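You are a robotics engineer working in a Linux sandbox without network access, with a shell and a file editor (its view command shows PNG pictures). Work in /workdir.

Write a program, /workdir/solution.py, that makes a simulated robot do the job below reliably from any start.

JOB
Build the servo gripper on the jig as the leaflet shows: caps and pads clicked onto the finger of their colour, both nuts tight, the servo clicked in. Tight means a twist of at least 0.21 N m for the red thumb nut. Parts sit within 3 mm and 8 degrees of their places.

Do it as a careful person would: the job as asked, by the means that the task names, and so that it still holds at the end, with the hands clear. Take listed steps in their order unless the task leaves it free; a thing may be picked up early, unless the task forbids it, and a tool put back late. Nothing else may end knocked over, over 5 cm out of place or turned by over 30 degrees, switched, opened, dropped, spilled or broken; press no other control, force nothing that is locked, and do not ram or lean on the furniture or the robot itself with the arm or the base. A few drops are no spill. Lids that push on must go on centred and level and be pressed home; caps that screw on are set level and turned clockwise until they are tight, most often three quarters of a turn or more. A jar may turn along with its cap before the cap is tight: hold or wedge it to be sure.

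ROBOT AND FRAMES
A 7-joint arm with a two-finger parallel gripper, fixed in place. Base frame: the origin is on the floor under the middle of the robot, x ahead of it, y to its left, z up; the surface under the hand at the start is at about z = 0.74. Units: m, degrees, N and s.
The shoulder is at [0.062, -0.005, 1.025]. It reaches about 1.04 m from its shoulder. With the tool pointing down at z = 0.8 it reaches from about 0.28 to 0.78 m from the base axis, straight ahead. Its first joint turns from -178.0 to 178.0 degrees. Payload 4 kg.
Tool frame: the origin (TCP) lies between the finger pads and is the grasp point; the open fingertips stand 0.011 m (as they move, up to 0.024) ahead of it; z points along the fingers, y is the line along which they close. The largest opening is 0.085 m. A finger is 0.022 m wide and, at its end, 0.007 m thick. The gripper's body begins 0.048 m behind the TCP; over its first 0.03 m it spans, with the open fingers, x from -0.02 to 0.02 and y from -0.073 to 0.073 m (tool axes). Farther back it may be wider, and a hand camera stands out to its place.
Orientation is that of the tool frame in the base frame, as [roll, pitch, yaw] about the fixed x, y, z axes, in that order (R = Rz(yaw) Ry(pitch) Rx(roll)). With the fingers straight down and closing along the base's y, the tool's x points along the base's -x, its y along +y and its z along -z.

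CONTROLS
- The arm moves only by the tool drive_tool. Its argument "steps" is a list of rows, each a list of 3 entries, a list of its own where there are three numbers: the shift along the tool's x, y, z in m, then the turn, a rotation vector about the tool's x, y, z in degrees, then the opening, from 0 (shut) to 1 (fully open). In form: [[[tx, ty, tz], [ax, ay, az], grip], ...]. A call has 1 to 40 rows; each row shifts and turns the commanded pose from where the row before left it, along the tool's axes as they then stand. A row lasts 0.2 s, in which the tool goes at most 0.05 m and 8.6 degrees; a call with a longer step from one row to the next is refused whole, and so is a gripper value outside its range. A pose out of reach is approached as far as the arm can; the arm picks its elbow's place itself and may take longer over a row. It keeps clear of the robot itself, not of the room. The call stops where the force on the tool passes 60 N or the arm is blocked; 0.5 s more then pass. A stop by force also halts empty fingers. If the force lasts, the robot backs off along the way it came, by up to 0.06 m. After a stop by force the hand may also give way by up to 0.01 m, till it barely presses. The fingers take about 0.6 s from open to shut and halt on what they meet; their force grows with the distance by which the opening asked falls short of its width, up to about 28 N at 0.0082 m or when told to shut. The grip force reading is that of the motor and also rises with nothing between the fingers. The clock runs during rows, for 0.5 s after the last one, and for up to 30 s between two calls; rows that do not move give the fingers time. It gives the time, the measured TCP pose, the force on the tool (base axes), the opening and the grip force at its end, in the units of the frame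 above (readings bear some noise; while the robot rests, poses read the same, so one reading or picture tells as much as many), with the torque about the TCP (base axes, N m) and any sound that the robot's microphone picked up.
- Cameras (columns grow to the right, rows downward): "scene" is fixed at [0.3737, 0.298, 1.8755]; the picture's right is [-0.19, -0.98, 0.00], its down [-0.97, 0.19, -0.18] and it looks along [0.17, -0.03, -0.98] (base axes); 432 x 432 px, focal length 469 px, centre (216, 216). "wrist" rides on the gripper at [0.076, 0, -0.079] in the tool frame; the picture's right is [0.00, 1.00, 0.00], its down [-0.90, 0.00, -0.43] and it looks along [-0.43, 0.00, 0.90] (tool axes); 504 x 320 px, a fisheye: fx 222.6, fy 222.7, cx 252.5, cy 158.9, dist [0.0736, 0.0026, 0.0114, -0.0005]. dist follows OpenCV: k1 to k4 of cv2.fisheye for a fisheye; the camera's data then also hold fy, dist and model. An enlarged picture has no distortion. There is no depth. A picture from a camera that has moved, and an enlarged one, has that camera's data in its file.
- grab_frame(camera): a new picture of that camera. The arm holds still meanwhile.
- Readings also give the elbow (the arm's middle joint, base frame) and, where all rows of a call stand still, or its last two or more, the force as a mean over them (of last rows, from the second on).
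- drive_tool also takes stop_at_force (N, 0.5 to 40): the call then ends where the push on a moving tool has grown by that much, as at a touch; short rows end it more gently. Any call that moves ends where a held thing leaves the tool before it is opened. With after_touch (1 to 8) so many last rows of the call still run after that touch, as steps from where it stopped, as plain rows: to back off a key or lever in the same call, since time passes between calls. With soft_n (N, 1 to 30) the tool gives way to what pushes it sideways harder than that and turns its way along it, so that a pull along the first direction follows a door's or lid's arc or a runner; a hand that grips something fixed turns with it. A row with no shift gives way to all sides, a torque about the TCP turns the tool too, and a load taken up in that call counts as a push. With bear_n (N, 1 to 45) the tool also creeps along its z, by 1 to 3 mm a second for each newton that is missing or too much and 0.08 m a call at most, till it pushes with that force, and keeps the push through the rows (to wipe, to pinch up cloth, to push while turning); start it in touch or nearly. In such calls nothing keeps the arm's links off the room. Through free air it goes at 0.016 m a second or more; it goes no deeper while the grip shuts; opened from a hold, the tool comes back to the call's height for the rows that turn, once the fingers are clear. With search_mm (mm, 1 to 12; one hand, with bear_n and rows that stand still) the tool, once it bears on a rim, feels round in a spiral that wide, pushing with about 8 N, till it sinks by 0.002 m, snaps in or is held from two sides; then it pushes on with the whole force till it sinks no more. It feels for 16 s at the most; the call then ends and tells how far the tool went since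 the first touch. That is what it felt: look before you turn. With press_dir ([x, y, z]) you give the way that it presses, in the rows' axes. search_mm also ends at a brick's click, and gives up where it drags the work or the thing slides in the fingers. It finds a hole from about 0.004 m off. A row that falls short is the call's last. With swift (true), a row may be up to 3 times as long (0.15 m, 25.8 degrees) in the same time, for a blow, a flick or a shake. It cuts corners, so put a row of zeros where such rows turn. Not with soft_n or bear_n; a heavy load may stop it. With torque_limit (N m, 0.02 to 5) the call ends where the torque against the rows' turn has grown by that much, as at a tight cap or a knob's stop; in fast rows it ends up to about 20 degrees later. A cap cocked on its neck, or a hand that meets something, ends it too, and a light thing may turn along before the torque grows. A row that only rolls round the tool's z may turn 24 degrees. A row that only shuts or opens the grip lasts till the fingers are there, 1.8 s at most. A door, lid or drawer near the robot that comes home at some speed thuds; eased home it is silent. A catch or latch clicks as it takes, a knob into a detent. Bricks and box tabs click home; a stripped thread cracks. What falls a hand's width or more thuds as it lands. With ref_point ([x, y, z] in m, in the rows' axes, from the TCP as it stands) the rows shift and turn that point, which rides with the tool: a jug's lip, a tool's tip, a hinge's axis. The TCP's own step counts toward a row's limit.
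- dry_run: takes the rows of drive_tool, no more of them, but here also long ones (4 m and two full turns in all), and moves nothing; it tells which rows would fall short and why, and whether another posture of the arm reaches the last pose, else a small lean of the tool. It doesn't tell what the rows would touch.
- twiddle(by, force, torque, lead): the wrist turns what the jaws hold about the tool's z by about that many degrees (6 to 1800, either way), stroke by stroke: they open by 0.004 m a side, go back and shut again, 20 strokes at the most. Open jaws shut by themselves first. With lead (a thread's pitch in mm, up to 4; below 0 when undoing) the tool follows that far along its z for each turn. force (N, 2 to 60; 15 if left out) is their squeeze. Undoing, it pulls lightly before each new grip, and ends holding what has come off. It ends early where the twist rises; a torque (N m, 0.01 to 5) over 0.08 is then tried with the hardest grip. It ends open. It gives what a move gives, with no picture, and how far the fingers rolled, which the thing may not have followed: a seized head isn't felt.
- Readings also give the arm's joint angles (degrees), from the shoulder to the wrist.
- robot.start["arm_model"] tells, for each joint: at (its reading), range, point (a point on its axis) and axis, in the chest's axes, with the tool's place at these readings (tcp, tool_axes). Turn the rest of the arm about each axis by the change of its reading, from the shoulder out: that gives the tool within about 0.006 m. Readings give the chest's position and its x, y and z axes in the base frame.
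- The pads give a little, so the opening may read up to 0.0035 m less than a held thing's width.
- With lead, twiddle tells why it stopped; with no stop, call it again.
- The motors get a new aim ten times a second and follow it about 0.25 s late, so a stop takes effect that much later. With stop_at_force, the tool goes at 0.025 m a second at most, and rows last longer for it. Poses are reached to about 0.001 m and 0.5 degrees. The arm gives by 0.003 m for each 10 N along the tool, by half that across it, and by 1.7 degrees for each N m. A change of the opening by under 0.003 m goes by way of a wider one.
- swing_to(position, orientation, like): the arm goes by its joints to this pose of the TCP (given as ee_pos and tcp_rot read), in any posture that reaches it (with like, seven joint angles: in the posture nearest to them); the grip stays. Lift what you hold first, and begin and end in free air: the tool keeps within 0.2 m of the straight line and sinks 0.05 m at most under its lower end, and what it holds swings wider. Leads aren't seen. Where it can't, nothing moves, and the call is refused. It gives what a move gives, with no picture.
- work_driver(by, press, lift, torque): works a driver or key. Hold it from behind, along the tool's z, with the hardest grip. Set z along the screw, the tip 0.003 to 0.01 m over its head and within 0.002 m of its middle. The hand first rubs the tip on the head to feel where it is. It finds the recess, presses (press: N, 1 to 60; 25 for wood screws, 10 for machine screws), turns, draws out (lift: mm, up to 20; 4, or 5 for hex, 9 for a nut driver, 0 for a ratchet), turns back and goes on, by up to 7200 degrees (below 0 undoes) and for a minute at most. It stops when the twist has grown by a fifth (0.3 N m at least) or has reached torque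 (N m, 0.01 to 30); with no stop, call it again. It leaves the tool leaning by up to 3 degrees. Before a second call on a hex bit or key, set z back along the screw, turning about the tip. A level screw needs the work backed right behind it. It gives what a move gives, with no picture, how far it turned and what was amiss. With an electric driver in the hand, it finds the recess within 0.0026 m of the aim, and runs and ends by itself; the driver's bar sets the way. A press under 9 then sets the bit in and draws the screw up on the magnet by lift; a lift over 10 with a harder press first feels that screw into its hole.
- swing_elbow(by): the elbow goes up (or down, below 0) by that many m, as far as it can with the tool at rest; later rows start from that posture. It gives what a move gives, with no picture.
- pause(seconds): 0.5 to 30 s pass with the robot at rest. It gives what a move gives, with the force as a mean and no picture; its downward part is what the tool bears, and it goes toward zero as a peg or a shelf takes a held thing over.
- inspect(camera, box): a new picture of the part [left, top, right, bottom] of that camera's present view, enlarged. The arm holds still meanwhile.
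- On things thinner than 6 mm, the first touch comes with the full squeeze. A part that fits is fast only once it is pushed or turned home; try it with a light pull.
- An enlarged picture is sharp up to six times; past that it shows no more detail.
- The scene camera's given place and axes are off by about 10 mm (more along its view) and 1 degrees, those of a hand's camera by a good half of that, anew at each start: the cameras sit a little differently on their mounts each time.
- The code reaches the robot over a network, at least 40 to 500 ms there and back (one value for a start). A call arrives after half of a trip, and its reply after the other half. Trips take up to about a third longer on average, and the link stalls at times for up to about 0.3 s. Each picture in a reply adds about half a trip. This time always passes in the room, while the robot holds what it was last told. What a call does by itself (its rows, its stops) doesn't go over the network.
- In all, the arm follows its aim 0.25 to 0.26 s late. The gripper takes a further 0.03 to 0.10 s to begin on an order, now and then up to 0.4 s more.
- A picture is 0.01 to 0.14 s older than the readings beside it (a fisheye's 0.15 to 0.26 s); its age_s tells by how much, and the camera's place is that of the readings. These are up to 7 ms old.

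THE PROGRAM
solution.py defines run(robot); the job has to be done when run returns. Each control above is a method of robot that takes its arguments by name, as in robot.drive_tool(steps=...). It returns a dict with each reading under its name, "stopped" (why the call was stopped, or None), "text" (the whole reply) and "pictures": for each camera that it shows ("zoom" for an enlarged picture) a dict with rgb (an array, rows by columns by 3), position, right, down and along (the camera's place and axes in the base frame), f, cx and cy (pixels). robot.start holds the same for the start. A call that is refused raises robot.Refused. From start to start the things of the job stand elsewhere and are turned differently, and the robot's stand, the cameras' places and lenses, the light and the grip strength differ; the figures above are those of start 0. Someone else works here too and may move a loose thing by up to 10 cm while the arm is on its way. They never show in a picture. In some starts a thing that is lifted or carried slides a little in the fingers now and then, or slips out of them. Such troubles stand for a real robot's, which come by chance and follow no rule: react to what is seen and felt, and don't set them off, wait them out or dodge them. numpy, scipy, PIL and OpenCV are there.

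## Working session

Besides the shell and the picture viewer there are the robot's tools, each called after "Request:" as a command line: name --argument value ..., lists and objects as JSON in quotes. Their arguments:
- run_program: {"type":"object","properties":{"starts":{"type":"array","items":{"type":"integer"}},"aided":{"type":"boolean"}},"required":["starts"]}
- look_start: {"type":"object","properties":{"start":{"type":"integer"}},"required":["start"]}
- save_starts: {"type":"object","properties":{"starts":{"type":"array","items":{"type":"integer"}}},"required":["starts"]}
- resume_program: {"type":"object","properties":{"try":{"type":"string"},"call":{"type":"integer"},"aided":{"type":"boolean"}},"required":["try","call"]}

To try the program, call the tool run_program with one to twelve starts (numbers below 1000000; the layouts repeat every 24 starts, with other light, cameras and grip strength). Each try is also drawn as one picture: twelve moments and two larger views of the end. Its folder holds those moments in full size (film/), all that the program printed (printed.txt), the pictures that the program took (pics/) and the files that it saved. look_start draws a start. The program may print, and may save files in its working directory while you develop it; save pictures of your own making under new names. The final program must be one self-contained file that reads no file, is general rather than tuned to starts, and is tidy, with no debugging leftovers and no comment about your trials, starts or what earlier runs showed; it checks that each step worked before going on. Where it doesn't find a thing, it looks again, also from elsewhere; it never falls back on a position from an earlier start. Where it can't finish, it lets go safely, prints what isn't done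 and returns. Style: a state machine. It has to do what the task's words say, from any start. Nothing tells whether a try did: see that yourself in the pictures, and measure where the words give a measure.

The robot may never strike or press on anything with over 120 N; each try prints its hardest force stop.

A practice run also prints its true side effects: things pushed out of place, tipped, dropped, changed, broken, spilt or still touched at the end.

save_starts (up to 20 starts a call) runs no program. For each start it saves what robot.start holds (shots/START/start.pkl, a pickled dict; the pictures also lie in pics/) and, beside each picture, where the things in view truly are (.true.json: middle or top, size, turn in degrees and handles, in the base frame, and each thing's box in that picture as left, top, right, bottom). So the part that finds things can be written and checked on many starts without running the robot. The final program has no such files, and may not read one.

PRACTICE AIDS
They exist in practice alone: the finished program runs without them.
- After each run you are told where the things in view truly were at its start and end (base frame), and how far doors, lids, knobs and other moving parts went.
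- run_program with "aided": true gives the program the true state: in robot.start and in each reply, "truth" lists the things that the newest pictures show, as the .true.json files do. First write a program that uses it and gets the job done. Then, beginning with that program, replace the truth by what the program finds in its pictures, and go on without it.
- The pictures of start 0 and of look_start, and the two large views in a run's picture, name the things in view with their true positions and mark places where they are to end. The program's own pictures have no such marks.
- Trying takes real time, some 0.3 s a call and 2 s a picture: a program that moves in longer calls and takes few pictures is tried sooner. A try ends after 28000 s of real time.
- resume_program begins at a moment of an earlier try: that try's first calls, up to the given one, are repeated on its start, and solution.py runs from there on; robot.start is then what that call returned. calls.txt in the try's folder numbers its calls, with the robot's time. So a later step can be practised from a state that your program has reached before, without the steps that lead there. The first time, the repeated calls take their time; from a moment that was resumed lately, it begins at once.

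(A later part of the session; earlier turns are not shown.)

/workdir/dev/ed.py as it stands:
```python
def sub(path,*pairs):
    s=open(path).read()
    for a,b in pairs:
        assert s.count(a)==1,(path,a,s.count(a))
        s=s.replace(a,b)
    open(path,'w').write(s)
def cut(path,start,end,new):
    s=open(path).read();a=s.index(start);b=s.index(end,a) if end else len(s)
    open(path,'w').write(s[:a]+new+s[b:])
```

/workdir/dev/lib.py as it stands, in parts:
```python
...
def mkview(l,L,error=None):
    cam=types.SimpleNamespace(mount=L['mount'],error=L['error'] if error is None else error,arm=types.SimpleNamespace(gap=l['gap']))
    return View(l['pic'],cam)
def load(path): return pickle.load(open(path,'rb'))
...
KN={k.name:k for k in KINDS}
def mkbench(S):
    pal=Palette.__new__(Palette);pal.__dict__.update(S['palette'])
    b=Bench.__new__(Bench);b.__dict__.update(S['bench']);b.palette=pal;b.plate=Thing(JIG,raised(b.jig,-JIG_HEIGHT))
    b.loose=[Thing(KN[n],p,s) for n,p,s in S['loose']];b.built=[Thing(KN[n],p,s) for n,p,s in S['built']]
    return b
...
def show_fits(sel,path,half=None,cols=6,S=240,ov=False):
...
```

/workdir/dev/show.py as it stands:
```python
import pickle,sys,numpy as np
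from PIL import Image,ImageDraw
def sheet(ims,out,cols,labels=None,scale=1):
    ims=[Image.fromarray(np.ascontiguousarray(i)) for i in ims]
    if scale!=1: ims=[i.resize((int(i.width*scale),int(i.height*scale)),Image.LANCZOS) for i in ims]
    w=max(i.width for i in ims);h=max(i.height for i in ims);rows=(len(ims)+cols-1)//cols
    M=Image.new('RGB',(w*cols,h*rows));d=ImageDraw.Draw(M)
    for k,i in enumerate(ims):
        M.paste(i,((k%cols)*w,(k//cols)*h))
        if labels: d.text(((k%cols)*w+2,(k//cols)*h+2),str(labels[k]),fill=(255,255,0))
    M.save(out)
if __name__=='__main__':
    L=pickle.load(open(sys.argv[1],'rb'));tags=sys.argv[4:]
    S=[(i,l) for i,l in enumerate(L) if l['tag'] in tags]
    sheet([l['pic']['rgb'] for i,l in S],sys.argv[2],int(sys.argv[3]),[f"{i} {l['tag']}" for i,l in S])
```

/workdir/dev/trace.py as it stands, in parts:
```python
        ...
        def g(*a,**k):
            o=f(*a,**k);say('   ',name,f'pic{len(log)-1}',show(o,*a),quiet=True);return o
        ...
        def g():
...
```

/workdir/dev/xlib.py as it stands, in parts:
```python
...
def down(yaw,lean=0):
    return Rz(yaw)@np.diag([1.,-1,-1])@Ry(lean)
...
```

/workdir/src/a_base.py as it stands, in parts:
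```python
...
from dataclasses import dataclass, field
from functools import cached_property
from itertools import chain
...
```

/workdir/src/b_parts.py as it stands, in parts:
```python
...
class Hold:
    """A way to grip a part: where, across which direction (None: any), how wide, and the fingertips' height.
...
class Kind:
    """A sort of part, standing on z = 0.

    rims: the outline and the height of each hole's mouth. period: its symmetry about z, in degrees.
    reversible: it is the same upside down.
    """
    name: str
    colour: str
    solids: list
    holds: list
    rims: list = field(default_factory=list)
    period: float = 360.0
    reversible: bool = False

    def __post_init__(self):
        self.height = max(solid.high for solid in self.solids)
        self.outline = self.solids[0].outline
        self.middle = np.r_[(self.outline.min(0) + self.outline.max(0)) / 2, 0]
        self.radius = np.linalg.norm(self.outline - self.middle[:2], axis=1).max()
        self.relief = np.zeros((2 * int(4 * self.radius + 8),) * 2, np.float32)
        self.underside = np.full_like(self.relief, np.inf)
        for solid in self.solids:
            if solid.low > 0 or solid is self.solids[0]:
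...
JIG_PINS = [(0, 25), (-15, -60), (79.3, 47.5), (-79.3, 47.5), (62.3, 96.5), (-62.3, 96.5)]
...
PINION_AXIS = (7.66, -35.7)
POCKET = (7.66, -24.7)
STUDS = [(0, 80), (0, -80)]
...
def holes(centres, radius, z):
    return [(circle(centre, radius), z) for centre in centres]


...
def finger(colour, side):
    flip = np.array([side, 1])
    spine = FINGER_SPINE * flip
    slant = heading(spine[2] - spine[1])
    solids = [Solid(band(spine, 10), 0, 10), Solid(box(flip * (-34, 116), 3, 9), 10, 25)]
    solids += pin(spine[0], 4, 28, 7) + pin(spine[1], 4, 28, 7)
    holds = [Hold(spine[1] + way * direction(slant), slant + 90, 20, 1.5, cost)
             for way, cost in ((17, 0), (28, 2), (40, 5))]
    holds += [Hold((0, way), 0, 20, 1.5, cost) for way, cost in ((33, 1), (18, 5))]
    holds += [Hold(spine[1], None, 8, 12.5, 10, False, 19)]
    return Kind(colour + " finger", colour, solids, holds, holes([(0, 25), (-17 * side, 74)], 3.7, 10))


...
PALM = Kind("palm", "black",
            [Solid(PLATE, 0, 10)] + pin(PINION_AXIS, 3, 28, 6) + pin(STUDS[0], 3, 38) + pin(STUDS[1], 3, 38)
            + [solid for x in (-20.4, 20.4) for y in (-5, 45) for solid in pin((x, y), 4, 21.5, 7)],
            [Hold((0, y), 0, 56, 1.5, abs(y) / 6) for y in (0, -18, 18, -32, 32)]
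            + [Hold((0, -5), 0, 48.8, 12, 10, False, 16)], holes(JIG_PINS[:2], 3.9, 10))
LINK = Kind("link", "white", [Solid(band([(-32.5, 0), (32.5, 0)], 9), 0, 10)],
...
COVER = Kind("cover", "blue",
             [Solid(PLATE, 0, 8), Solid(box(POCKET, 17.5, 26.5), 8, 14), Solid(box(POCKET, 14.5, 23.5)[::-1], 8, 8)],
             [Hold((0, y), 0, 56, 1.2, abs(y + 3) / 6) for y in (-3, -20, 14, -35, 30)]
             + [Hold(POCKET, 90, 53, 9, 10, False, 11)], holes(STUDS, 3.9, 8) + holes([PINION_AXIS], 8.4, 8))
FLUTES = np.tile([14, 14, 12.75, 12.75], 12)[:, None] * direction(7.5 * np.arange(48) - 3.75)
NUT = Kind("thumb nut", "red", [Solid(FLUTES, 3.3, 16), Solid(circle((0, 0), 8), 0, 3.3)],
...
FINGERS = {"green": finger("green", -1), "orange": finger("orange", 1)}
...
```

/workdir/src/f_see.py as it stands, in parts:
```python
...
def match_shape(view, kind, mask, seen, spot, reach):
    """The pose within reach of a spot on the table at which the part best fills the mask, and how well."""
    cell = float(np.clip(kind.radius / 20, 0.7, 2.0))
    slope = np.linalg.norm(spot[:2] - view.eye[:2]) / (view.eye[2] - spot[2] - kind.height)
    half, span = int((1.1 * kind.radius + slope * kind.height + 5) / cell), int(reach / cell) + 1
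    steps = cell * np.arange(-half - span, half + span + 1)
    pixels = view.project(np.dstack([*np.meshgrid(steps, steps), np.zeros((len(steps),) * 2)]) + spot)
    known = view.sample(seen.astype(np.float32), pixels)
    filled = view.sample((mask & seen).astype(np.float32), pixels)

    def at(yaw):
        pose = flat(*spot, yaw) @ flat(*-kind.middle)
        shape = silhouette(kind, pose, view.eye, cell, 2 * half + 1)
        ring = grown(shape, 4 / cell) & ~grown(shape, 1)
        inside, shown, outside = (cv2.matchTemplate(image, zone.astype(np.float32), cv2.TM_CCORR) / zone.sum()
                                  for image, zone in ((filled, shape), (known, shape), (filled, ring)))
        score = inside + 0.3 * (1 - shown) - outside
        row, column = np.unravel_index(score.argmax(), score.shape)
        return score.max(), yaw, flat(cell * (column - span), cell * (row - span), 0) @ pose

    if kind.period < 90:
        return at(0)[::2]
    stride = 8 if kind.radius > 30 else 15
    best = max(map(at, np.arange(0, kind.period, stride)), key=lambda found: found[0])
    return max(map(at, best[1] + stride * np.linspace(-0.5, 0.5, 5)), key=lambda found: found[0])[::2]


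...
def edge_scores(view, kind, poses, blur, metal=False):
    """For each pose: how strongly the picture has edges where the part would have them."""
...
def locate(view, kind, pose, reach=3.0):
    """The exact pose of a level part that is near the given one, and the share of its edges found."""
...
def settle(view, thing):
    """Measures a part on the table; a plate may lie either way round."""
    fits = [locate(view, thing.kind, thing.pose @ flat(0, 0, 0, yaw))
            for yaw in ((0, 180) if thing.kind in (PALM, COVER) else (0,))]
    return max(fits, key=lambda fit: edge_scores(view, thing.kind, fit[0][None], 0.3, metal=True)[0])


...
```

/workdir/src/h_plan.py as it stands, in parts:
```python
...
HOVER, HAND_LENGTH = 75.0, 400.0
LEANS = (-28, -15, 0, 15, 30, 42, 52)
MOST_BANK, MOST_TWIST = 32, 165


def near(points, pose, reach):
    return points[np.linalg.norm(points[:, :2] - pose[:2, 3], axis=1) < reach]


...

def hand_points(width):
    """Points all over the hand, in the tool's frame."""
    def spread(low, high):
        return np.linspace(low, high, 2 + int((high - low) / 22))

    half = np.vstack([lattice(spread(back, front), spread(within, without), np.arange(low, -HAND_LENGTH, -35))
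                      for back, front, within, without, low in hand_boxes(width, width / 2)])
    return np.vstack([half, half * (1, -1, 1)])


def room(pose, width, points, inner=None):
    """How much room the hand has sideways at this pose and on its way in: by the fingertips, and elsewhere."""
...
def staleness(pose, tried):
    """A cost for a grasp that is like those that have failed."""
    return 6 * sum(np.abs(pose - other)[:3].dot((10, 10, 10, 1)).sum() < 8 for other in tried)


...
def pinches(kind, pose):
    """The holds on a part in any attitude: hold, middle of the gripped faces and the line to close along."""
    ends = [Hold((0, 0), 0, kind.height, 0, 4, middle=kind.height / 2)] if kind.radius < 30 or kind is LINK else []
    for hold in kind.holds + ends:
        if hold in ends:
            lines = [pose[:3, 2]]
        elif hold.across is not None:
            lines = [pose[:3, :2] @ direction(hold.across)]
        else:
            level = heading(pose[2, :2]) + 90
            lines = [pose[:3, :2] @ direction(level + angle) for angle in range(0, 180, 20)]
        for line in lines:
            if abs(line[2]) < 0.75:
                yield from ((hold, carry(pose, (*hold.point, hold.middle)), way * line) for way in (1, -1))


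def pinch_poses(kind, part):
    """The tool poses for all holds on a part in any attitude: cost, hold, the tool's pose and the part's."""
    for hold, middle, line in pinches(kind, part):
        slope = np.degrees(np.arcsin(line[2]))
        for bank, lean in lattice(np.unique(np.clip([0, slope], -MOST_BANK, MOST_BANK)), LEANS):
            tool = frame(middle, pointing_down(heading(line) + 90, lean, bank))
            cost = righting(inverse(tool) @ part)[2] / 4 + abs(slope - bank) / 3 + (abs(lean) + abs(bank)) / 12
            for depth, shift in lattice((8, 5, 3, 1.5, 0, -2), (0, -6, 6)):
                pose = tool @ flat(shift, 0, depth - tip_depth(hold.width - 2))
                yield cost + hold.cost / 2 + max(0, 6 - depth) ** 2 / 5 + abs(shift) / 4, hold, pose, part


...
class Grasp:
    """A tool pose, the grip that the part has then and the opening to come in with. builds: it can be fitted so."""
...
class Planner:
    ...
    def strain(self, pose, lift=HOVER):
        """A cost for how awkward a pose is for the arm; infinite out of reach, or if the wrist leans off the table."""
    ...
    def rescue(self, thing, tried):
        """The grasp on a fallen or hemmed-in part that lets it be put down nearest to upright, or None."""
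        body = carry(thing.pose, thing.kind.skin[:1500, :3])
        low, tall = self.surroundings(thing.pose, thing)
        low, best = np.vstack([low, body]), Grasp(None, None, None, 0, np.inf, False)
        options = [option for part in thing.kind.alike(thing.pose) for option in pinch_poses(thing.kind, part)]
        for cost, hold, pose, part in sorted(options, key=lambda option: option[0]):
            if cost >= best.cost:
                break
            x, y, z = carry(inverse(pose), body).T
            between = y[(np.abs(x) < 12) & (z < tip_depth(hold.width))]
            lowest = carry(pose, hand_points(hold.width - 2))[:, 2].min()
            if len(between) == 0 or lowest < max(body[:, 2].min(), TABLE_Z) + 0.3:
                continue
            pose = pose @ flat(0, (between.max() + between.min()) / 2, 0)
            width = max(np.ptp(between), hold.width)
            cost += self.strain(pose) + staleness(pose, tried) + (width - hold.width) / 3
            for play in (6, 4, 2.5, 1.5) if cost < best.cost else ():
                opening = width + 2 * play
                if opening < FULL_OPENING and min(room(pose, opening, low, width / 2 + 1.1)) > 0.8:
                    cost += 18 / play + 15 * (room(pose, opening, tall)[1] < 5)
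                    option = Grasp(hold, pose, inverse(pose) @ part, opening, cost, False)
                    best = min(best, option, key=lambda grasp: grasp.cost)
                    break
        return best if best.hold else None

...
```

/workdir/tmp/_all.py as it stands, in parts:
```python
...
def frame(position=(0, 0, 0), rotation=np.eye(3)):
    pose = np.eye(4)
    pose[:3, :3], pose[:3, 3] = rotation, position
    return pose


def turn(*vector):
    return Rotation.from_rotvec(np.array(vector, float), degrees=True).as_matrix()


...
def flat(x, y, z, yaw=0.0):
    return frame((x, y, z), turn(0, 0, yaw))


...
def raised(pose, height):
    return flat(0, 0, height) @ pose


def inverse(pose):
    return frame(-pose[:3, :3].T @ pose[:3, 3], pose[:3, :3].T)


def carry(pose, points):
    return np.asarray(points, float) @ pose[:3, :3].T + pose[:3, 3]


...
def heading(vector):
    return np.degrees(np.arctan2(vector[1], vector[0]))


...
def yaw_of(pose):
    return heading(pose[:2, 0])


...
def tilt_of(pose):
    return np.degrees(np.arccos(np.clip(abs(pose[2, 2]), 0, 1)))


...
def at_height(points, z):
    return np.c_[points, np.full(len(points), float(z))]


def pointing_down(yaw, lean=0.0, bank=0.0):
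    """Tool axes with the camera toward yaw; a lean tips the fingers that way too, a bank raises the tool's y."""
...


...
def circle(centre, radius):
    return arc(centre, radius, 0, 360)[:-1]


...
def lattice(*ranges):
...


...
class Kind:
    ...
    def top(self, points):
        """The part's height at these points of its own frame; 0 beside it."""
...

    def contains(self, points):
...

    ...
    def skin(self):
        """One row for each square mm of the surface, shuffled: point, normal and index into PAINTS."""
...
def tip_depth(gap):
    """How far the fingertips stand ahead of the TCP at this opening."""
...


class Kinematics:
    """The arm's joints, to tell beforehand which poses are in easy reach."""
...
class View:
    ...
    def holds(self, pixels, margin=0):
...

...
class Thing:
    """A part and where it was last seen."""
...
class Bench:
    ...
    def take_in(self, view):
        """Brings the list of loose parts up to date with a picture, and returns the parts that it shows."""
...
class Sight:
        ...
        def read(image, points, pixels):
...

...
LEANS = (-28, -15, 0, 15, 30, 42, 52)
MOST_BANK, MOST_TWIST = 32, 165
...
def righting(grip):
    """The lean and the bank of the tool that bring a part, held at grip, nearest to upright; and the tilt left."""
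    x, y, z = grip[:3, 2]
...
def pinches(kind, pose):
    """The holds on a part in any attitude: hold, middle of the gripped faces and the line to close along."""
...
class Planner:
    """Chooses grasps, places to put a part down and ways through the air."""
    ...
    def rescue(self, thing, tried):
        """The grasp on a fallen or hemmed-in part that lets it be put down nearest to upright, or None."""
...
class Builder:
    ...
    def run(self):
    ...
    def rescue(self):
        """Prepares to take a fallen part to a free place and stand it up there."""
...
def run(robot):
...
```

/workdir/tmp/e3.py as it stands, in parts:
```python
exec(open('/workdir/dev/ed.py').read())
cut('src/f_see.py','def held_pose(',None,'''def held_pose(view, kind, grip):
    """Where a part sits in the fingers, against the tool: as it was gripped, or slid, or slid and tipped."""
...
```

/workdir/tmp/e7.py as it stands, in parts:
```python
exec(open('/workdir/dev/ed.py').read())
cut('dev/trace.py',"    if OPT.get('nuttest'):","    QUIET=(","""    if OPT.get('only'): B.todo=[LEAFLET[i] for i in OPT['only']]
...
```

View /workdir/tmp/a.png

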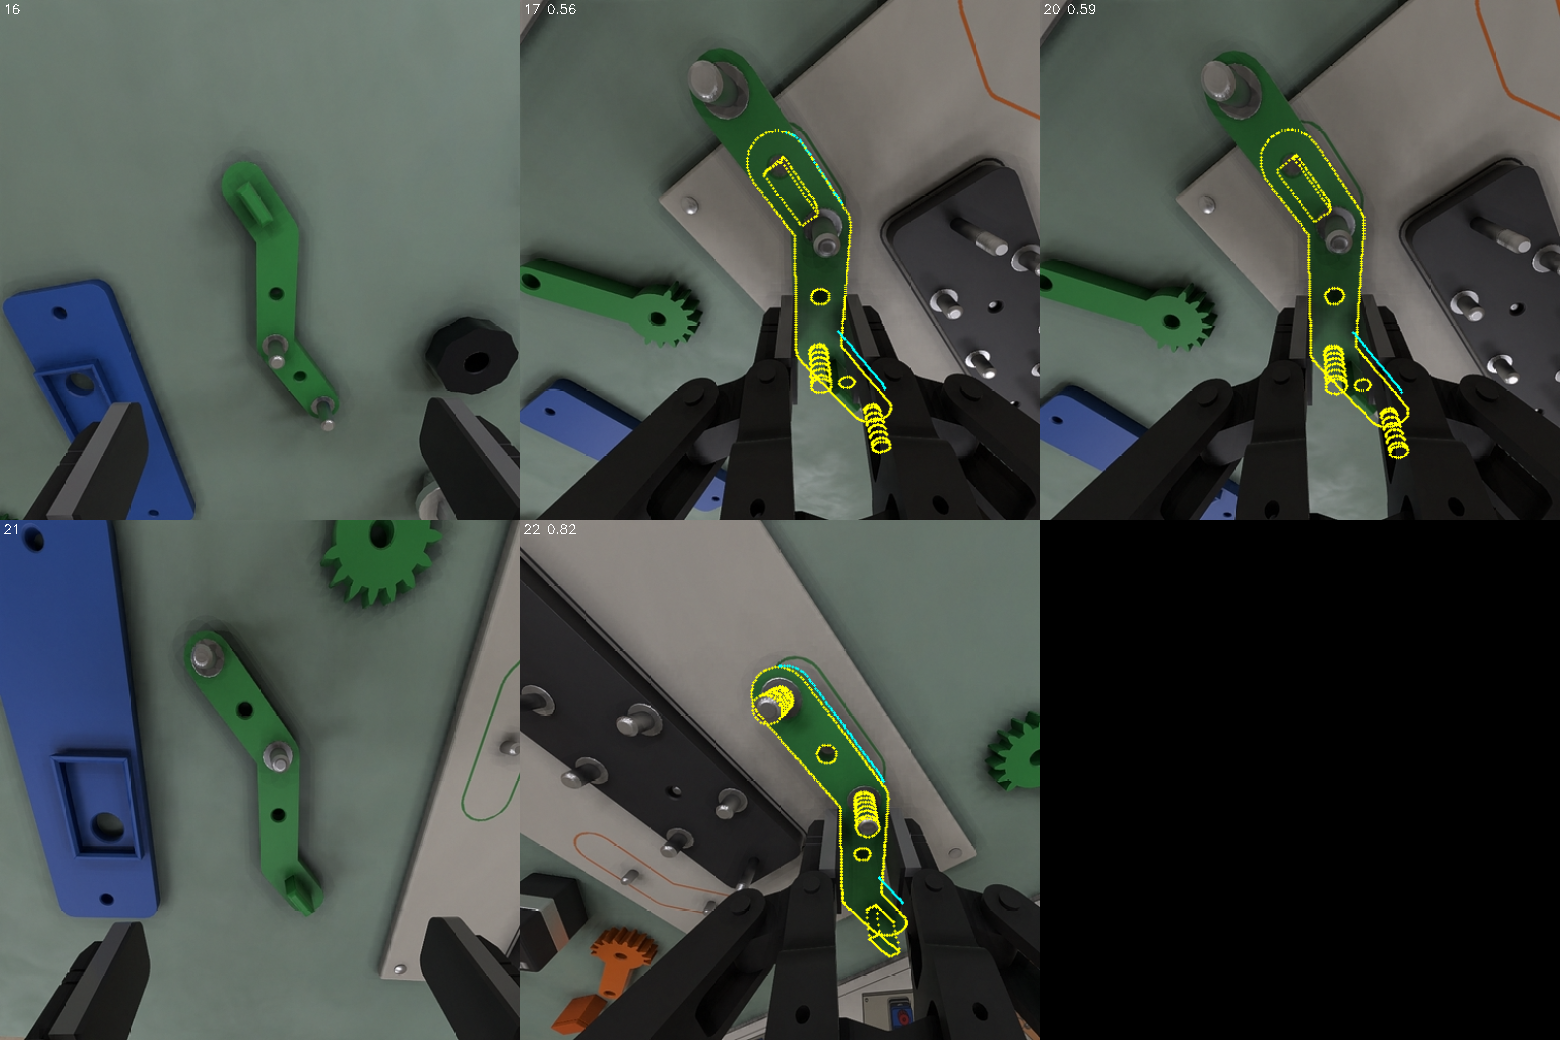

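```bash
cd /workdir; cat > tmp/e1.py <<'E'
exec(open('/workdir/dev/ed.py').read())
sub('src/f_see.py',
('''    return max(map(at, best[1] + stride * np.linspace(-0.5, 0.5, 5)), key=lambda found: found[0])[::2]
''','''    yaws = best[1] + lattice(np.arange(0, kind.period, 180), stride * np.linspace(-0.5, 0.5, 5)).sum(1)
    return max(map(at, yaws), key=lambda found: found[0])[::2]
'''),
('''    """Measures a part on the table; a plate may lie either way round."""
    fits = [locate(view, thing.kind, thing.pose @ flat(0, 0, 0, yaw))
            for yaw in ((0, 180) if thing.kind in (PALM, COVER) else (0,))]
    return max(fits, key=lambda fit: edge_scores(view, thing.kind, fit[0][None], 0.3, metal=True)[0])
''','''    """Measures a part on the table; some may lie either way round."""
    kind, poses = thing.kind, [thing.pose]
    if kind.waist is not None:
        poses.append(thing.pose @ flat(*2 * np.array(kind.waist), 0, 180))
    fits = [locate(view, kind, pose) for pose in poses]
    return max(fits, key=lambda fit: edge_scores(view, kind, fit[0][None], 0.3, metal=True)[0])
'''))
sub('src/b_parts.py',
('''    reversible: it is the same upside down.
''','''    reversible: it is the same upside down. waist: a point about which half a turn leaves its shape much the same.
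'''),
('''    reversible: bool = False
''','''    reversible: bool = False
    waist: tuple = None
'''),
('''    return Kind(colour + " finger", colour, solids, holds, holes([(0, 25), (-17 * side, 74)], 3.7, 10))
''','''    waist = spine[1:3].mean(0)
    return Kind(colour + " finger", colour, solids, holds, holes([(0, 25), waist], 3.7, 10), waist=waist)
'''),
("holes(JIG_PINS[:2], 3.9, 10))","holes(JIG_PINS[:2], 3.9, 10), waist=(0, 0))"),
("""             + [Hold(POCKET, 90, 53, 9, 10, False, 11)], holes(STUDS, 3.9, 8) + holes([PINION_AXIS], 8.4, 8))""",
"""             + [Hold(POCKET, 90, 53, 9, 10, False, 11)],
             holes(STUDS, 3.9, 8) + holes([PINION_AXIS], 8.4, 8), waist=(0, 0))"""))
E
python3 tmp/e1.py; cat > tmp/i2.py <<'E'
exec(open('/workdir/dev/lib.py').read())
for r,i,k,sn in (('015_start26',16,FINGERS['green'],1),('015_start27',24,FINGERS['orange'],2)):
    L=load(f'/workdir/runs/{r}/log.pkl');b=mkbench(load(f'/workdir/runs/{r}/snap{sn}.pkl'))
    v=mkview(L['log'][i],L);b.loose=[t for t in b.loose if t.kind is not k]
    for t in b.take_in(v):
        if t.kind is k:
            p,s=settle(v,t);print(r,round(t.score,2),round(yaw_of(t.pose)),round(s,2),round(yaw_of(p)))
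            t.pose=t.pose@flat(*2*k.waist,0,180);p,s=settle(v,t);print('  flipped',round(s,2),round(yaw_of(p)))
    del L
E
python3 tmp/i2.py; for s in 26 27 31; do grep -n "fit[0-9]* pic.*spacer" runs/015_start$s/detail.txt | tail -3; done
```

```text
015_start26 0.88 164 0.88 164
  flipped 0.88 164
015_start27 0.94 -36 0.87 -36
  flipped 0.87 -36
878:    fit13 pic115 spacer score 0.50 tilt 90 at 47 80 8 spot 47 80 8
931:    fit14 pic121 spacer score 1.07 tilt 0 at 22 -74 16 spot 21 -74 18
954:    fit15 pic124 spacer score 1.25 tilt 0 at 150 -46 -2 spot 150 -45 -2
916:    fit12 pic113 spacer score 0.59 tilt 90 at 42 77 8 spot 41 77 8
928:    fit13 pic116 spacer score 0.55 tilt 90 at 42 77 8 spot 42 77 8
940:    fit14 pic119 spacer score 0.59 tilt 90 at 42 77 7 spot 42 77 8
1117:    fit24 pic148 spacer score 0.49 tilt 90 at 48 77 8 spot 47 77 8
1129:    fit25 pic151 spacer score 0.45 tilt 89 at 47 77 7 spot 48 77 8
1164:    fit26 pic156 spacer score 1.01 tilt 0 at 260 -117 -2 spot 260 -117 -1
```

```bash
cd /workdir; cat > tmp/i3.py <<'E'
exec(open('/workdir/dev/lib.py').read())
show_fits([('015_start26',[13]),('015_start27',[14]),('015_start31',[25])],'/workdir/tmp/a.png',half=45,cols=3,S=400,ov=True)
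E
python3 tmp/i3.py; cat tmp/f3.py; sed -n 815,835p runs/015_start26/detail.txt | cut -c1-170; grep -n "FORCED" runs/015_start{26,27,31}/detail.txt | tail -30
```

```text
__name__='x'
exec(open('/workdir/dev/lib.py').read())
r,snap,k='013_start1',18,NUT
S=load(f'/workdir/runs/{r}/snap{snap}.pkl');b=mkbench(S);b.loose=[t for t in b.loose if t.kind is not k]
m=Kinematics.__new__(Kinematics);m.__dict__.update(S['model']);P=Planner(m,b)
cam=Camera.__new__(Camera);cam.mount=S['mount']
def side(k,z,c):
    R=Rotation.align_vectors([z],[[0,0,1]])[0].as_matrix();p=frame(rotation=R);p[:3,3]=c-R@k.skin[:,:3].mean(0);return p
for k,pose in ((NUT,side(NUT,[-0.61,0.79,0],np.array([548,460,754]))),(NUT,side(NUT,[0,0.01,-1],np.array([551,468,747]))),(CAPS['green'],side(CAPS['green'],[0.7,0.7,0],np.array([551,468,748]))),(SERVO,side(SERVO,[-0.67,0.66,-0.34],np.array([356,363,797])))):
    t=time.time();vp=P.viewpoints(cam,pose[:3,3],175);print('views',[(round(m.twist(p)),round(tilt_of(p)),np.round(carry(p,cam.mount[:3,3])-pose[:3,3])) for p in vp],round(time.time()-t,2))
    t=time.time();g=P.rescue(Thing(k,pose),[]);print(k.name,g and (g.hold.width,round(g.cost,1),round(g.opening),np.round(g.pose[2,:3],2),np.round(righting(g.grip)),np.round(carry(g.grip,k.skin[:,:3].mean(0)),1)),round(time.time()-t,2))
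    if g:
        t=time.time();tool=P.parking(k,g.hold,g.grip,g.pose,b.jig);print(' park',np.round(tool[:3,3]),round(m.twist(tool)),round(tilt_of(tool)),carry(tool@g.grip,k.skin[:,:3])[:,2].min().round(1),round(time.time()-t,2))
        arm=Arm.__new__(Arm);arm.model=m;arm.aim=raised(g.pose,30);arm.joints=np.r_[np.zeros(6),m.twist(g.pose)];arm.gap=arm.opening=g.hold.width
        t=time.time();w=P.way(arm,raised(tool,30),(k,g.grip));print(' way',[round(p[2,3]) for p in w],round(time.time()-t,2))
   #613 1416s pause F[-0.1 -0.5 -0.1] Tz -0.04 g85.3 at[562 171 826] aim[-0.1 0.5 -0.6 -0.1 0.2 0.1] q7 13 
   #615 1419s d8 F[0.6 0.1 0.4] Tz 0.02 g85.3 at[603 277 822] aim[0.1 0.5 -0.3 -0.1 0.2 0.1] q7 4 
   #616 1421s pause F[-0.4 -0.5 0.1] Tz 0.00 g85.3 at[603 277 822] aim[0.1 0.6 -0.4 -0.1 0.2 0.1] q7 4 
    fit8 pic100 spacer score 0.52 tilt 90 at 47 81 8 spot 48 80 8
  rescue
  recover
   #618 1453s d5 F[0.8 0.1 0.5] Tz 0.03 g85.3 at[603 277 851] aim[0.5 1.5 0.4 -0.1 0.2 0.1] q7 4 
  choose
  examine
   #619 1456s d8 F[0.2 -0.1 -0.3] Tz 0.01 g85.3 at[494 307 825] aim[0.5 0.9 0.2 -0.1 0.2 0.1] q7 -3 
   #620 1458s pause F[-1.1 -0.5 -0.5] Tz 0.00 g85.3 at[494 307 825] aim[0.6 1.1 0.3 -0.1 0.2 0.1] q7 -3 
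   #622 1461s d9 F[-0.5 -0.6 0.4] Tz 0.00 g85.3 at[562 171 825] aim[-0.8 0.7 0.2 -0.1 0.1 0.1] q7 13 
   #623 1463s pause F[0.4 -0.3 0.1] Tz 0.02 g85.3 at[562 171 825] aim[-0.8 0.7 0.1 -0.1 0.2 0.1] q7 13 
   #625 1466s d8 F[0.1 -0.3 -0.7] Tz 0.01 g85.3 at[604 276 822] aim[0.4 1.9 -1.3 -0.1 0.1 0.1] q7 4 
   #626 1468s pause F[0.2 -0.7 -0.3] Tz 0.01 g85.3 at[604 276 822] aim[0.3 2.0 -1.4 -0.1 0.2 0.1] q7 4 
    fit9 pic103 spacer score 0.51 tilt 90 at 48 81 8 spot 47 81 8
  rescue
  recover
   #628 1500s d5 F[-0.4 -0.4 -0.1] Tz 0.01 g85.3 at[604 278 852] aim[1.1 0.6 -0.7 -0.1 0.2 0.1] q7 4 
  choose
  examine
runs/015_start26/detail.txt:193:    FORCED DROP at -151 119 33 tilt 0
runs/015_start26/detail.txt:283:    FORCED DROP at 172 10 39 tilt 0
runs/015_start26/detail.txt:533:    FORCED DROP at 284 -92 32 tilt 7
runs/015_start26/detail.txt:623:    FORCED DROP at 248 -116 25 tilt 0
runs/015_start26/detail.txt:769:    FORCED DROP at 79 70 60 tilt 49
runs/015_start26/detail.txt:915:    FORCED DROP at 7 -78 49 tilt 0
runs/015_start26/detail.txt:1030:    FORCED DROP at 2 72 62 tilt -12
runs/015_start27/detail.txt:104:    FORCED DROP at 147 -9 21 tilt 0
runs/015_start27/detail.txt:470:    FORCED DROP at 157 110 25 tilt 0
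runs/015_start27/detail.txt:534:    FORCED DROP at 88 -15 45 tilt 12
runs/015_start27/detail.txt:733:    FORCED DROP at 248 -16 31 tilt 0
runs/015_start27/detail.txt:840:    FORCED DROP at 50 91 59 tilt 25
runs/015_start27/detail.txt:1141:    FORCED DROP at 50 -70 46 tilt 0
runs/015_start31/detail.txt:43:    FORCED DROP at -126 -59 21 tilt 0
runs/015_start31/detail.txt:249:    FORCED DROP at 29 -40 39 tilt 0
runs/015_start31/detail.txt:674:    FORCED DROP at -2 1 49 tilt 7
runs/015_start31/detail.txt:795:    FORCED DROP at 28 -42 61 tilt -7
runs/015_start31/detail.txt:885:    FORCED DROP at 313 -68 22 tilt 0
runs/015_start31/detail.txt:1029:    FORCED DROP at 45 65 45 tilt 0
runs/015_start31/detail.txt:1148:    FORCED DROP at 263 -117 22 tilt 0
runs/015_start31/detail.txt:1269:    FORCED DROP at 306 96 22 tilt 0
runs/015_start31/detail.txt:1405:    FORCED DROP at 133 -29 54 tilt 20
runs/015_start31/detail.txt:1639:    FORCED DROP at 47 8 43 tilt 0
```

View /workdir/tmp/a.png

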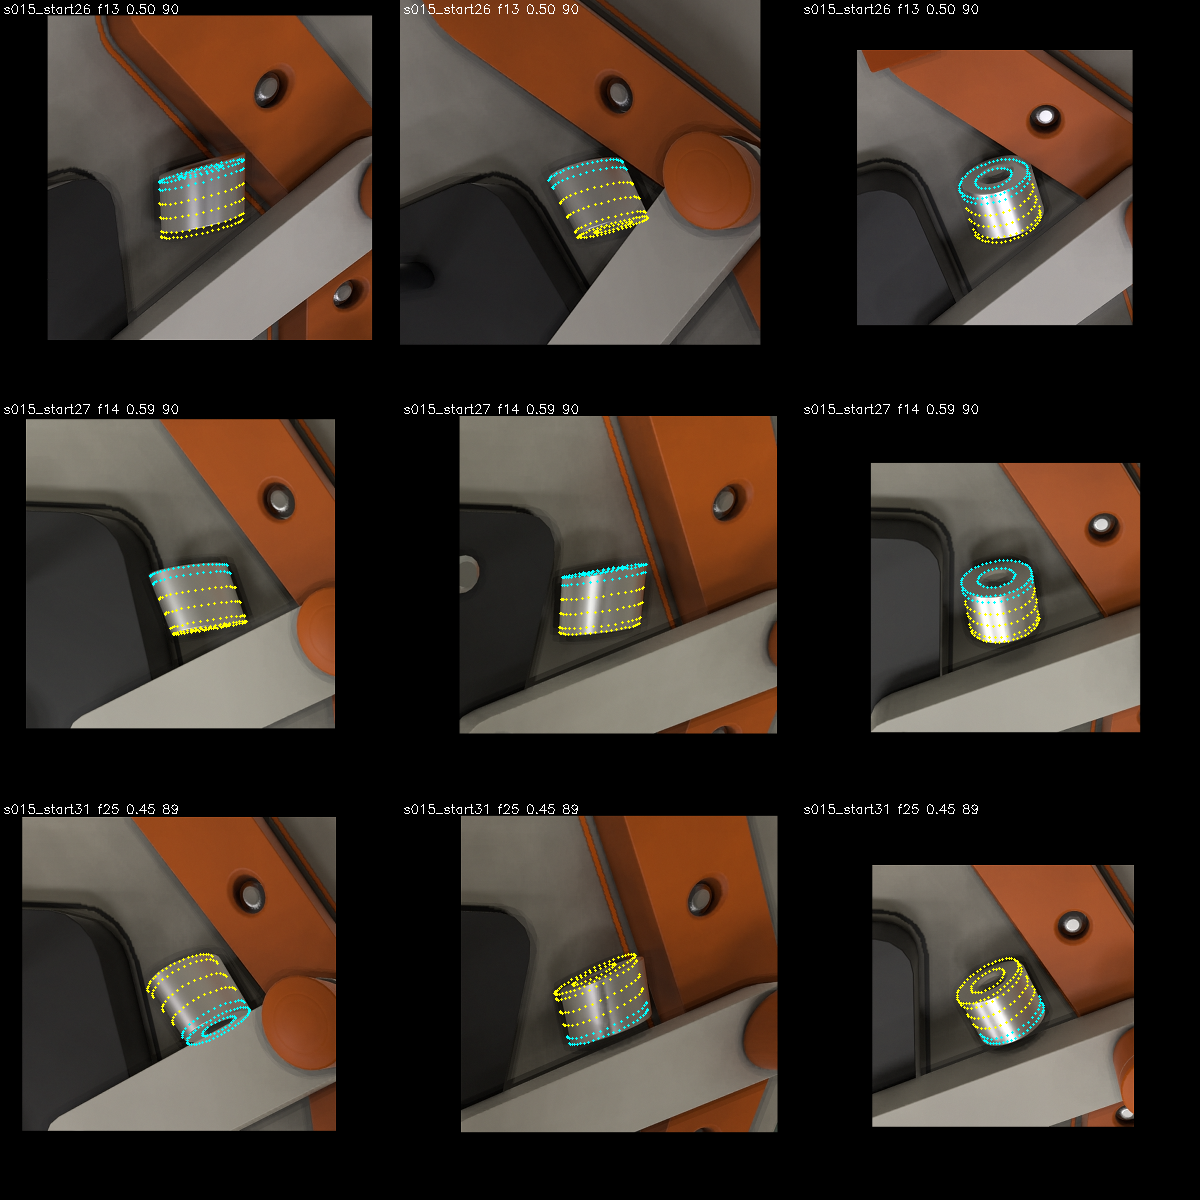

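```bash
cd /workdir; cat > tmp/r1.py <<'E'
exec(open('/workdir/dev/lib.py').read())
def setup(r,i):
    L=load(f'/workdir/runs/{r}/log.pkl');f=L['fits'][i];S=f['snap'];b=mkbench(S)
    m=Kinematics.__new__(Kinematics);m.__dict__.update(S['model']);return f,b,m,Planner(m,b)
def pinch_poses(kind, part):
    for hold, middle, line in pinches(kind, part):
        slope = np.degrees(np.arcsin(line[2]))
        for bank, lean in lattice(np.unique(np.clip([0, slope], -MOST_BANK, MOST_BANK)), LEANS):
            tool = frame(middle, pointing_down(heading(line) + 90, lean, bank))
            cost = righting(inverse(tool) @ part)[2] / 4 + abs(slope - bank) / 3 + (abs(lean) + abs(bank)) / 12
            for depth, shift in lattice((8, 5, 3, 1.5, 0, -2,-3), (0, -6, 6,-9,9)):
                pose = tool @ flat(shift, 0, depth - tip_depth(hold.width - 2))
                yield cost + hold.cost / 2 + max(0, 6 - depth) ** 2 / 5 + abs(shift) / 4, hold, pose, part
for r,i in (('015_start26',13),('015_start27',14),('015_start31',25)):
    f,b,m,P=setup(r,i);k=KN[f['kind']];t=time.time();g=P.rescue(Thing(k,f['pose']),[])
    print(r,g and (g.hold.width,round(g.cost,1),round(g.opening),round(tilt_of(g.pose)),np.round(carry(g.grip,k.core)-(0,0,tip_depth(14)),1)),round(time.time()-t,1))
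E
python3 tmp/r1.py
```

```text
015_start26 (16, np.float64(50.4), 21, 0, array([-8.8,  0.2,  3. ])) 56.2
015_start27 (16, np.float64(46.9), 24, 0, array([-5.8, -0.1,  2.9])) 41.5
015_start31 (16, np.float64(30.5), 28, 0, array([-5.8,  0.1,  3. ])) 33.9
```

```bash
cd /workdir; cat > tmp/e2.py <<'E'
exec(open('/workdir/dev/ed.py').read())
sub('src/a_base.py',("from functools import cached_property","from functools import cached_property, lru_cache"))
sub('src/h_plan.py',
('''def hand_points(width):
''','''@lru_cache
def hand_points(width):
'''),
("lattice((8, 5, 3, 1.5, 0, -2), (0, -6, 6))","lattice((8, 5, 3, 1.5, 0, -1.5, -3), (0, -6, 6, -9, 9))"),
("max(0, 6 - depth) ** 2 / 5 + abs(shift) / 4, hold","max(0, 6 - depth) ** 2 / 5 + shift ** 2 / 24, hold"),
('''        low, best = np.vstack([low, body]), Grasp(None, None, None, 0, np.inf, False)
''','''        low, best = np.vstack([low, body]), Grasp(None, None, None, 0, np.inf, False)
        close = near(low, frame(thing.core), thing.kind.radius + 30)
'''),
('''            cost += self.strain(pose) + staleness(pose, tried) + (width - hold.width) / 3
''','''            if room(pose, width + 3, close, width / 2 + 1.1)[0] < 0.8:
                continue
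            cost += self.strain(pose) + staleness(pose, tried) + (width - hold.width) / 3
'''))
E
python3 tmp/e2.py; cat > tmp/r2.py <<'E'
exec(open('/workdir/dev/lib.py').read())
def setup(r,i):
    L=load(f'/workdir/runs/{r}/log.pkl');f=L['fits'][i];S=f['snap'];b=mkbench(S)
    m=Kinematics.__new__(Kinematics);m.__dict__.update(S['model']);return f,b,m,Planner(m,b)
for r,i in (('015_start26',13),('015_start27',14),('015_start31',25)):
    f,b,m,P=setup(r,i);k=KN[f['kind']];t=time.time();g=P.rescue(Thing(k,f['pose']),[])
    print(r,g and (g.hold.width,round(g.cost,1),round(g.opening),round(tilt_of(g.pose)),np.round(carry(g.grip,k.core)-(0,0,tip_depth(14)),1)),round(time.time()-t,1))
import cProfile,pstats
cProfile.run('P.rescue(Thing(k,f["pose"]),[])','/tmp/p');pstats.Stats('/tmp/p').sort_stats('cumtime').print_stats(10)
E
python3 tmp/r2.py
```

```text
015_start26 (16, np.float64(51.5), 21, 0, array([-8.8,  0.2,  3. ])) 6.5
015_start27 (16, np.float64(46.9), 24, 0, array([-5.8, -0.1,  2.9])) 7.0
015_start31 None 7.4
Tue Dec 22 03:19:34 2026    /tmp/p

         1019863 function calls in 7.990 seconds

   Ordered by: cumulative time
   List reduced from 109 to 10 due to restriction <10>

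   ncalls  tottime  percall  cumtime  percall filename:lineno(function)
        1    0.000    0.000    7.990    7.990 {built-in method builtins.exec}
        1    0.004    0.004    7.990    7.990 <string>:1(<module>)
        1    0.707    0.707    7.986    7.986 /workdir/tmp/_all.py:1671(rescue)
     5284    2.168    0.000    3.591    0.001 /workdir/tmp/_all.py:1510(room)
    28872    1.915    0.000    1.935    0.000 /workdir/tmp/_all.py:63(carry)
    11762    0.185    0.000    0.858    0.000 /workdir/tmp/_all.py:1550(pinch_poses)
    17044    0.047    0.000    0.738    0.000 /workdir/tmp/_all.py:40(flat)
   118635    0.616    0.000    0.616    0.000 {method 'reduce' of 'numpy.ufunc' objects}
    17380    0.289    0.000    0.541    0.000 /workdir/tmp/_all.py:59(inverse)
```

```bash
cd /workdir; sed -i 's/lattice((8, 5, 3, 1.5, 0, -1.5, -3), (0, -6, 6, -9, 9))/lattice((8, 5, 3, 1.5, 0, -1.5, -2.5, -3.5), (0, -6, 6, -9, 9))/' src/h_plan.py; cat > tmp/r3.py <<'E'
exec(open('/workdir/dev/lib.py').read())
L=load(f'/workdir/runs/015_start27/log.pkl');S=L['fits'][14]['snap'];del L;b=mkbench(S)
m=Kinematics.__new__(Kinematics);m.__dict__.update(S['model']);P=Planner(m,b)
k=KN[sys.argv[1]];rng=np.random.default_rng(int(sys.argv[2]))
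cloud=np.vstack([carry(t.pose,t.kind.skin[:,:3]) for t in b.built]);tree=cKDTree(cloud)
res=[];t0=time.time()
while len(res)<int(sys.argv[3]):
    x,y=rng.uniform(30,75),rng.uniform(0,125);up=[0,90,180][rng.choice(3,p=[.25,.6,.15])]
    p=b.jig@flat(x,y,0,rng.uniform(0,360))@frame(rotation=turn(up,0,0))@flat(*-k.core)
    p=raised(p,748-carry(p,k.skin[:,:3])[:,2].min());body=carry(p,k.skin[:,:3])
    if tree.query(body)[0].min()<0.6 or any(t.kind.contains(carry(inverse(t.pose),body)).any() for t in b.built): continue
    if any((t.kind.top(carry(inverse(t.pose),body))>0).mean()>0.3 for t in b.built): continue
    g=P.rescue(Thing(k,p),[]);res.append(g is not None)
    print(k.name,round(x),round(y),up,g and (g.hold.width,round(g.cost,1),round(g.opening),round(tilt_of(g.pose)),np.round(carry(g.grip,k.core)-(0,0,tip_depth(14)),1).tolist()),flush=True)
print(np.mean(res),time.time()-t0)
E
(python3 tmp/r3.py spacer 0 30 > tmp/o1.txt &  python3 tmp/r3.py "orange cap" 1 30 > tmp/o2.txt; wait); cat tmp/o1.txt tmp/o2.txt | sed 's/np.float64//'
```

```text
spacer 59 34 0 None
spacer 36 90 90 (16, (21.8), 28, 15, [9.2, -0.1, -0.1])
spacer 56 40 90 None
spacer 43 84 0 None
spacer 35 91 180 (16, (17.9), 28, 15, [-5.9, -0.0, 1.3])
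spacer 31 108 180 (16, (17.0), 28, 30, [-8.8, -0.0, -0.2])
spacer 42 30 180 None
spacer 33 104 90 (16, (21.7), 28, 15, [9.2, -0.1, -0.1])
spacer 38 73 180 None
spacer 51 36 0 None
spacer 70 120 90 (16, (23.0), 28, 20, [6.2, -0.0, -0.0])
spacer 44 29 90 None
spacer 45 31 90 None
spacer 71 118 90 (16, (26.4), 28, 34, [9.2, -0.1, 1.3])
spacer 38 95 180 (16, (19.6), 28, 15, [0.1, -0.1, 2.3])
spacer 49 37 180 None
spacer 32 101 180 (16, (17.9), 28, 15, [5.9, 0.0, 1.3])
spacer 58 38 90 None
spacer 39 78 90 None
spacer 50 36 90 None
spacer 47 36 180 None
spacer 31 103 90 (16, (23.3), 28, 25, [6.2, 0.0, -0.0])
spacer 72 116 90 (16, (23.5), 28, 20, [-5.8, -0.0, -0.0])
spacer 40 88 90 (16, (30.4), 21, 15, [9.2, -0.1, 1.4])
spacer 45 78 90 (16, (47.5), 28, 0, [-5.8, 0.2, 3.5])
spacer 45 83 90 (12, (54.3), 24, 0, [-6.0, 0.1, 3.5])
spacer 32 102 90 (12, (34.0), 24, 15, [-6.0, -0.1, 1.5])
spacer 68 121 90 (16, (33.5), 21, 20, [-8.8, -0.1, 1.5])
spacer 70 118 0 (16, (20.0), 28, 15, [-9.0, 0.0, 1.3])
spacer 69 118 90 (16, (29.9), 24, 25, [-5.8, -0.1, 2.4])
0.5666666666666667 163.74821496009827
orange cap 53 39 90 None
orange cap 42 33 90 None
orange cap 31 101 90 (16, (21.5), 28, 25, [9.9, 0.0, -1.7])
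orange cap 38 78 0 None
orange cap 53 38 0 None
orange cap 47 78 90 (16, (51.1), 24, 0, [-6.9, -0.0, 2.5])
orange cap 73 120 90 (16, (22.6), 28, 15, [0.9, 0.0, 1.3])
orange cap 37 95 90 (16, (27.1), 28, 15, [-5.1, 0.0, 0.2])
orange cap 42 89 180 (16, (47.1), 24, 15, [0.2, 0.0, 2.4])
orange cap 73 124 0 (16, (7.5), 28, 0, [-6.0, -0.0, -3.9])
orange cap 49 35 90 None
orange cap 49 34 90 None
orange cap 71 121 90 (16, (25.1), 28, 20, [6.9, 0.0, 0.0])
orange cap 42 83 180 (16, (55.5), 28, 0, [-0.0, 0.0, 4.4])
orange cap 33 105 180 (16, (44.1), 28, 15, [9.2, -0.0, 0.9])
orange cap 39 81 90 (16, (33.7), 24, 0, [9.9, 0.0, 2.5])
orange cap 41 27 90 None
orange cap 52 41 90 (16, (56.2), 19, 0, [-5.1, 0.0, 2.5])
orange cap 75 119 90 (16, (16.7), 28, 15, [-5.1, 0.0, -1.7])
orange cap 58 44 90 None
orange cap 41 28 180 None
orange cap 45 76 90 (16, (47.1), 24, 0, [-8.1, 0.0, 2.5])
orange cap 46 28 0 None
orange cap 46 30 180 None
orange cap 55 40 180 None
orange cap 44 33 90 None
orange cap 39 33 180 None
orange cap 44 28 0 None
orange cap 50 37 90 None
orange cap 39 75 90 (13.8, (42.6), 26, 15, [-9.0, 0.1, 3.5])
0.4666666666666667 104.58026432991028
```

```bash
cd /workdir; cat > tmp/e3.py <<'E'
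exec(open('/workdir/dev/ed.py').read())
sub('src/h_plan.py',
("lattice((8, 5, 3, 1.5, 0, -1.5, -2.5, -3.5), (0, -6, 6, -9, 9))","lattice(PINCH_DEPTHS, (0, -3, 3, -6, 6, -9, 9))"),
('''LEANS = (-28, -15, 0, 15, 30, 42, 52)
''','''LEANS = (-28, -15, 0, 15, 30, 42, 52)
PINCH_DEPTHS = (8, 5, 3, 1.5, 0, -1.5, -2.5, -3.5, -4.7)
'''),
('''                yield from ((hold, carry(pose, (*hold.point, hold.middle)), way * line) for way in (1, -1))
''','''                yield from ((hold, carry(pose, (*hold.point, hold.middle)), way * line) for way in (1, -1))
    if kind.radius < 20:
        anyhow = Hold((0, 0), None, min(kind.holds[0].width, kind.height + 2), 0, 40)
        yield from ((anyhow, carry(pose, kind.core), line) for line in at_height(circle((0, 0), 1), 0))
'''),
('''        for bank, lean in lattice(np.unique(np.clip([0, slope], -MOST_BANK, MOST_BANK)), LEANS):
''','''        banks = np.unique(np.clip([0, round(slope)], -MOST_BANK, MOST_BANK))
        for bank, lean in lattice(banks, LEANS if hold.cost < 40 else 0):
'''))
E
python3 tmp/e3.py; (python3 tmp/r3.py spacer 0 30 > tmp/o1.txt &  python3 tmp/r3.py "orange cap" 1 30 > tmp/o2.txt; wait); cat tmp/o1.txt tmp/o2.txt | sed 's/np.float64//' | awk '{ y=($1=="spacer")?$3:$4; if (y<88) print}'
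```

```text
spacer 59 34 0 (14, (62.3), 28, 0, [-3.0, -0.0, 4.7])
spacer 56 40 90 (14, (71.4), 26, 0, [3.0, 0.1, 3.5])
spacer 43 84 0 (14, (47.1), 28, 0, [0.0, -0.0, 4.7])
spacer 42 30 180 (16, (42.7), 24, 0, [0.0, -0.1, 4.5])
spacer 38 73 180 (16, (29.9), 28, 0, [-9.1, 0.0, 4.5])
spacer 51 36 0 (14, (46.9), 28, 0, [0.0, 0.0, 4.7])
spacer 44 29 90 (14, (57.3), 27, 0, [-3.0, -0.4, 3.5])
spacer 45 31 90 (14, (47.8), 31, 0, [-3.0, 0.1, 2.5])
spacer 49 37 180 (14, (62.3), 28, 0, [3.0, -0.1, 4.7])
spacer 58 38 90 (14, (69.1), 29, 0, [-0.0, 0.1, 2.5])
spacer 39 78 90 (14, (48.0), 31, 0, [-3.0, -0.3, 2.5])
spacer 50 36 90 (14, (56.2), 26, 0, [-0.0, 0.4, 3.5])
spacer 47 36 180 (14, (62.3), 28, 0, [3.0, 0.0, 4.7])
spacer 45 78 90 (16, (46.3), 28, 0, [-2.8, 0.2, 3.5])
spacer 45 83 90 (14, (51.7), 30, 0, [-9.0, -0.4, 2.5])
1.0 214.1714563369751
orange cap 53 39 90 None
orange cap 42 33 90 (15.8, (73.9), 28, 0, [-3.0, -0.1, 4.7])
orange cap 38 78 0 (15.8, (46.9), 28, 0, [-3.0, 0.0, 4.7])
orange cap 53 38 0 (15.8, (46.3), 28, 0, [0.0, 0.0, 4.7])
orange cap 47 78 90 (16, (51.1), 24, 0, [-6.9, -0.0, 2.5])
orange cap 49 35 90 None
orange cap 49 34 90 None
orange cap 42 83 180 (16, (55.5), 28, 0, [-0.0, 0.0, 4.4])
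orange cap 39 81 90 (16, (33.7), 24, 0, [9.9, 0.0, 2.5])
orange cap 41 27 90 None
orange cap 52 41 90 (15.8, (55.6), 24, 0, [-3.0, 0.1, 3.5])
orange cap 58 44 90 None
orange cap 41 28 180 (16, (58.2), 24, 0, [3.0, -0.0, 4.4])
orange cap 45 76 90 (16, (47.1), 24, 0, [-8.1, 0.0, 2.5])
orange cap 46 28 0 (15.8, (47.8), 28, 0, [-6.0, 0.0, 4.7])
orange cap 46 30 180 (16, (65.4), 19, 0, [3.0, 0.0, 4.4])
orange cap 55 40 180 (15.8, (93.7), 28, 0, [3.0, -0.0, 4.7])
orange cap 44 33 90 None
orange cap 39 33 180 (15.8, (83.1), 24, 0, [-3.0, -0.0, 4.7])
orange cap 44 28 0 (15.8, (61.7), 28, 0, [-3.0, 0.0, 4.7])
orange cap 50 37 90 None
orange cap 39 75 90 (13.8, (34.7), 26, 0, [-3.0, 0.1, 2.5])
0.7666666666666667 147.03647756576538
```

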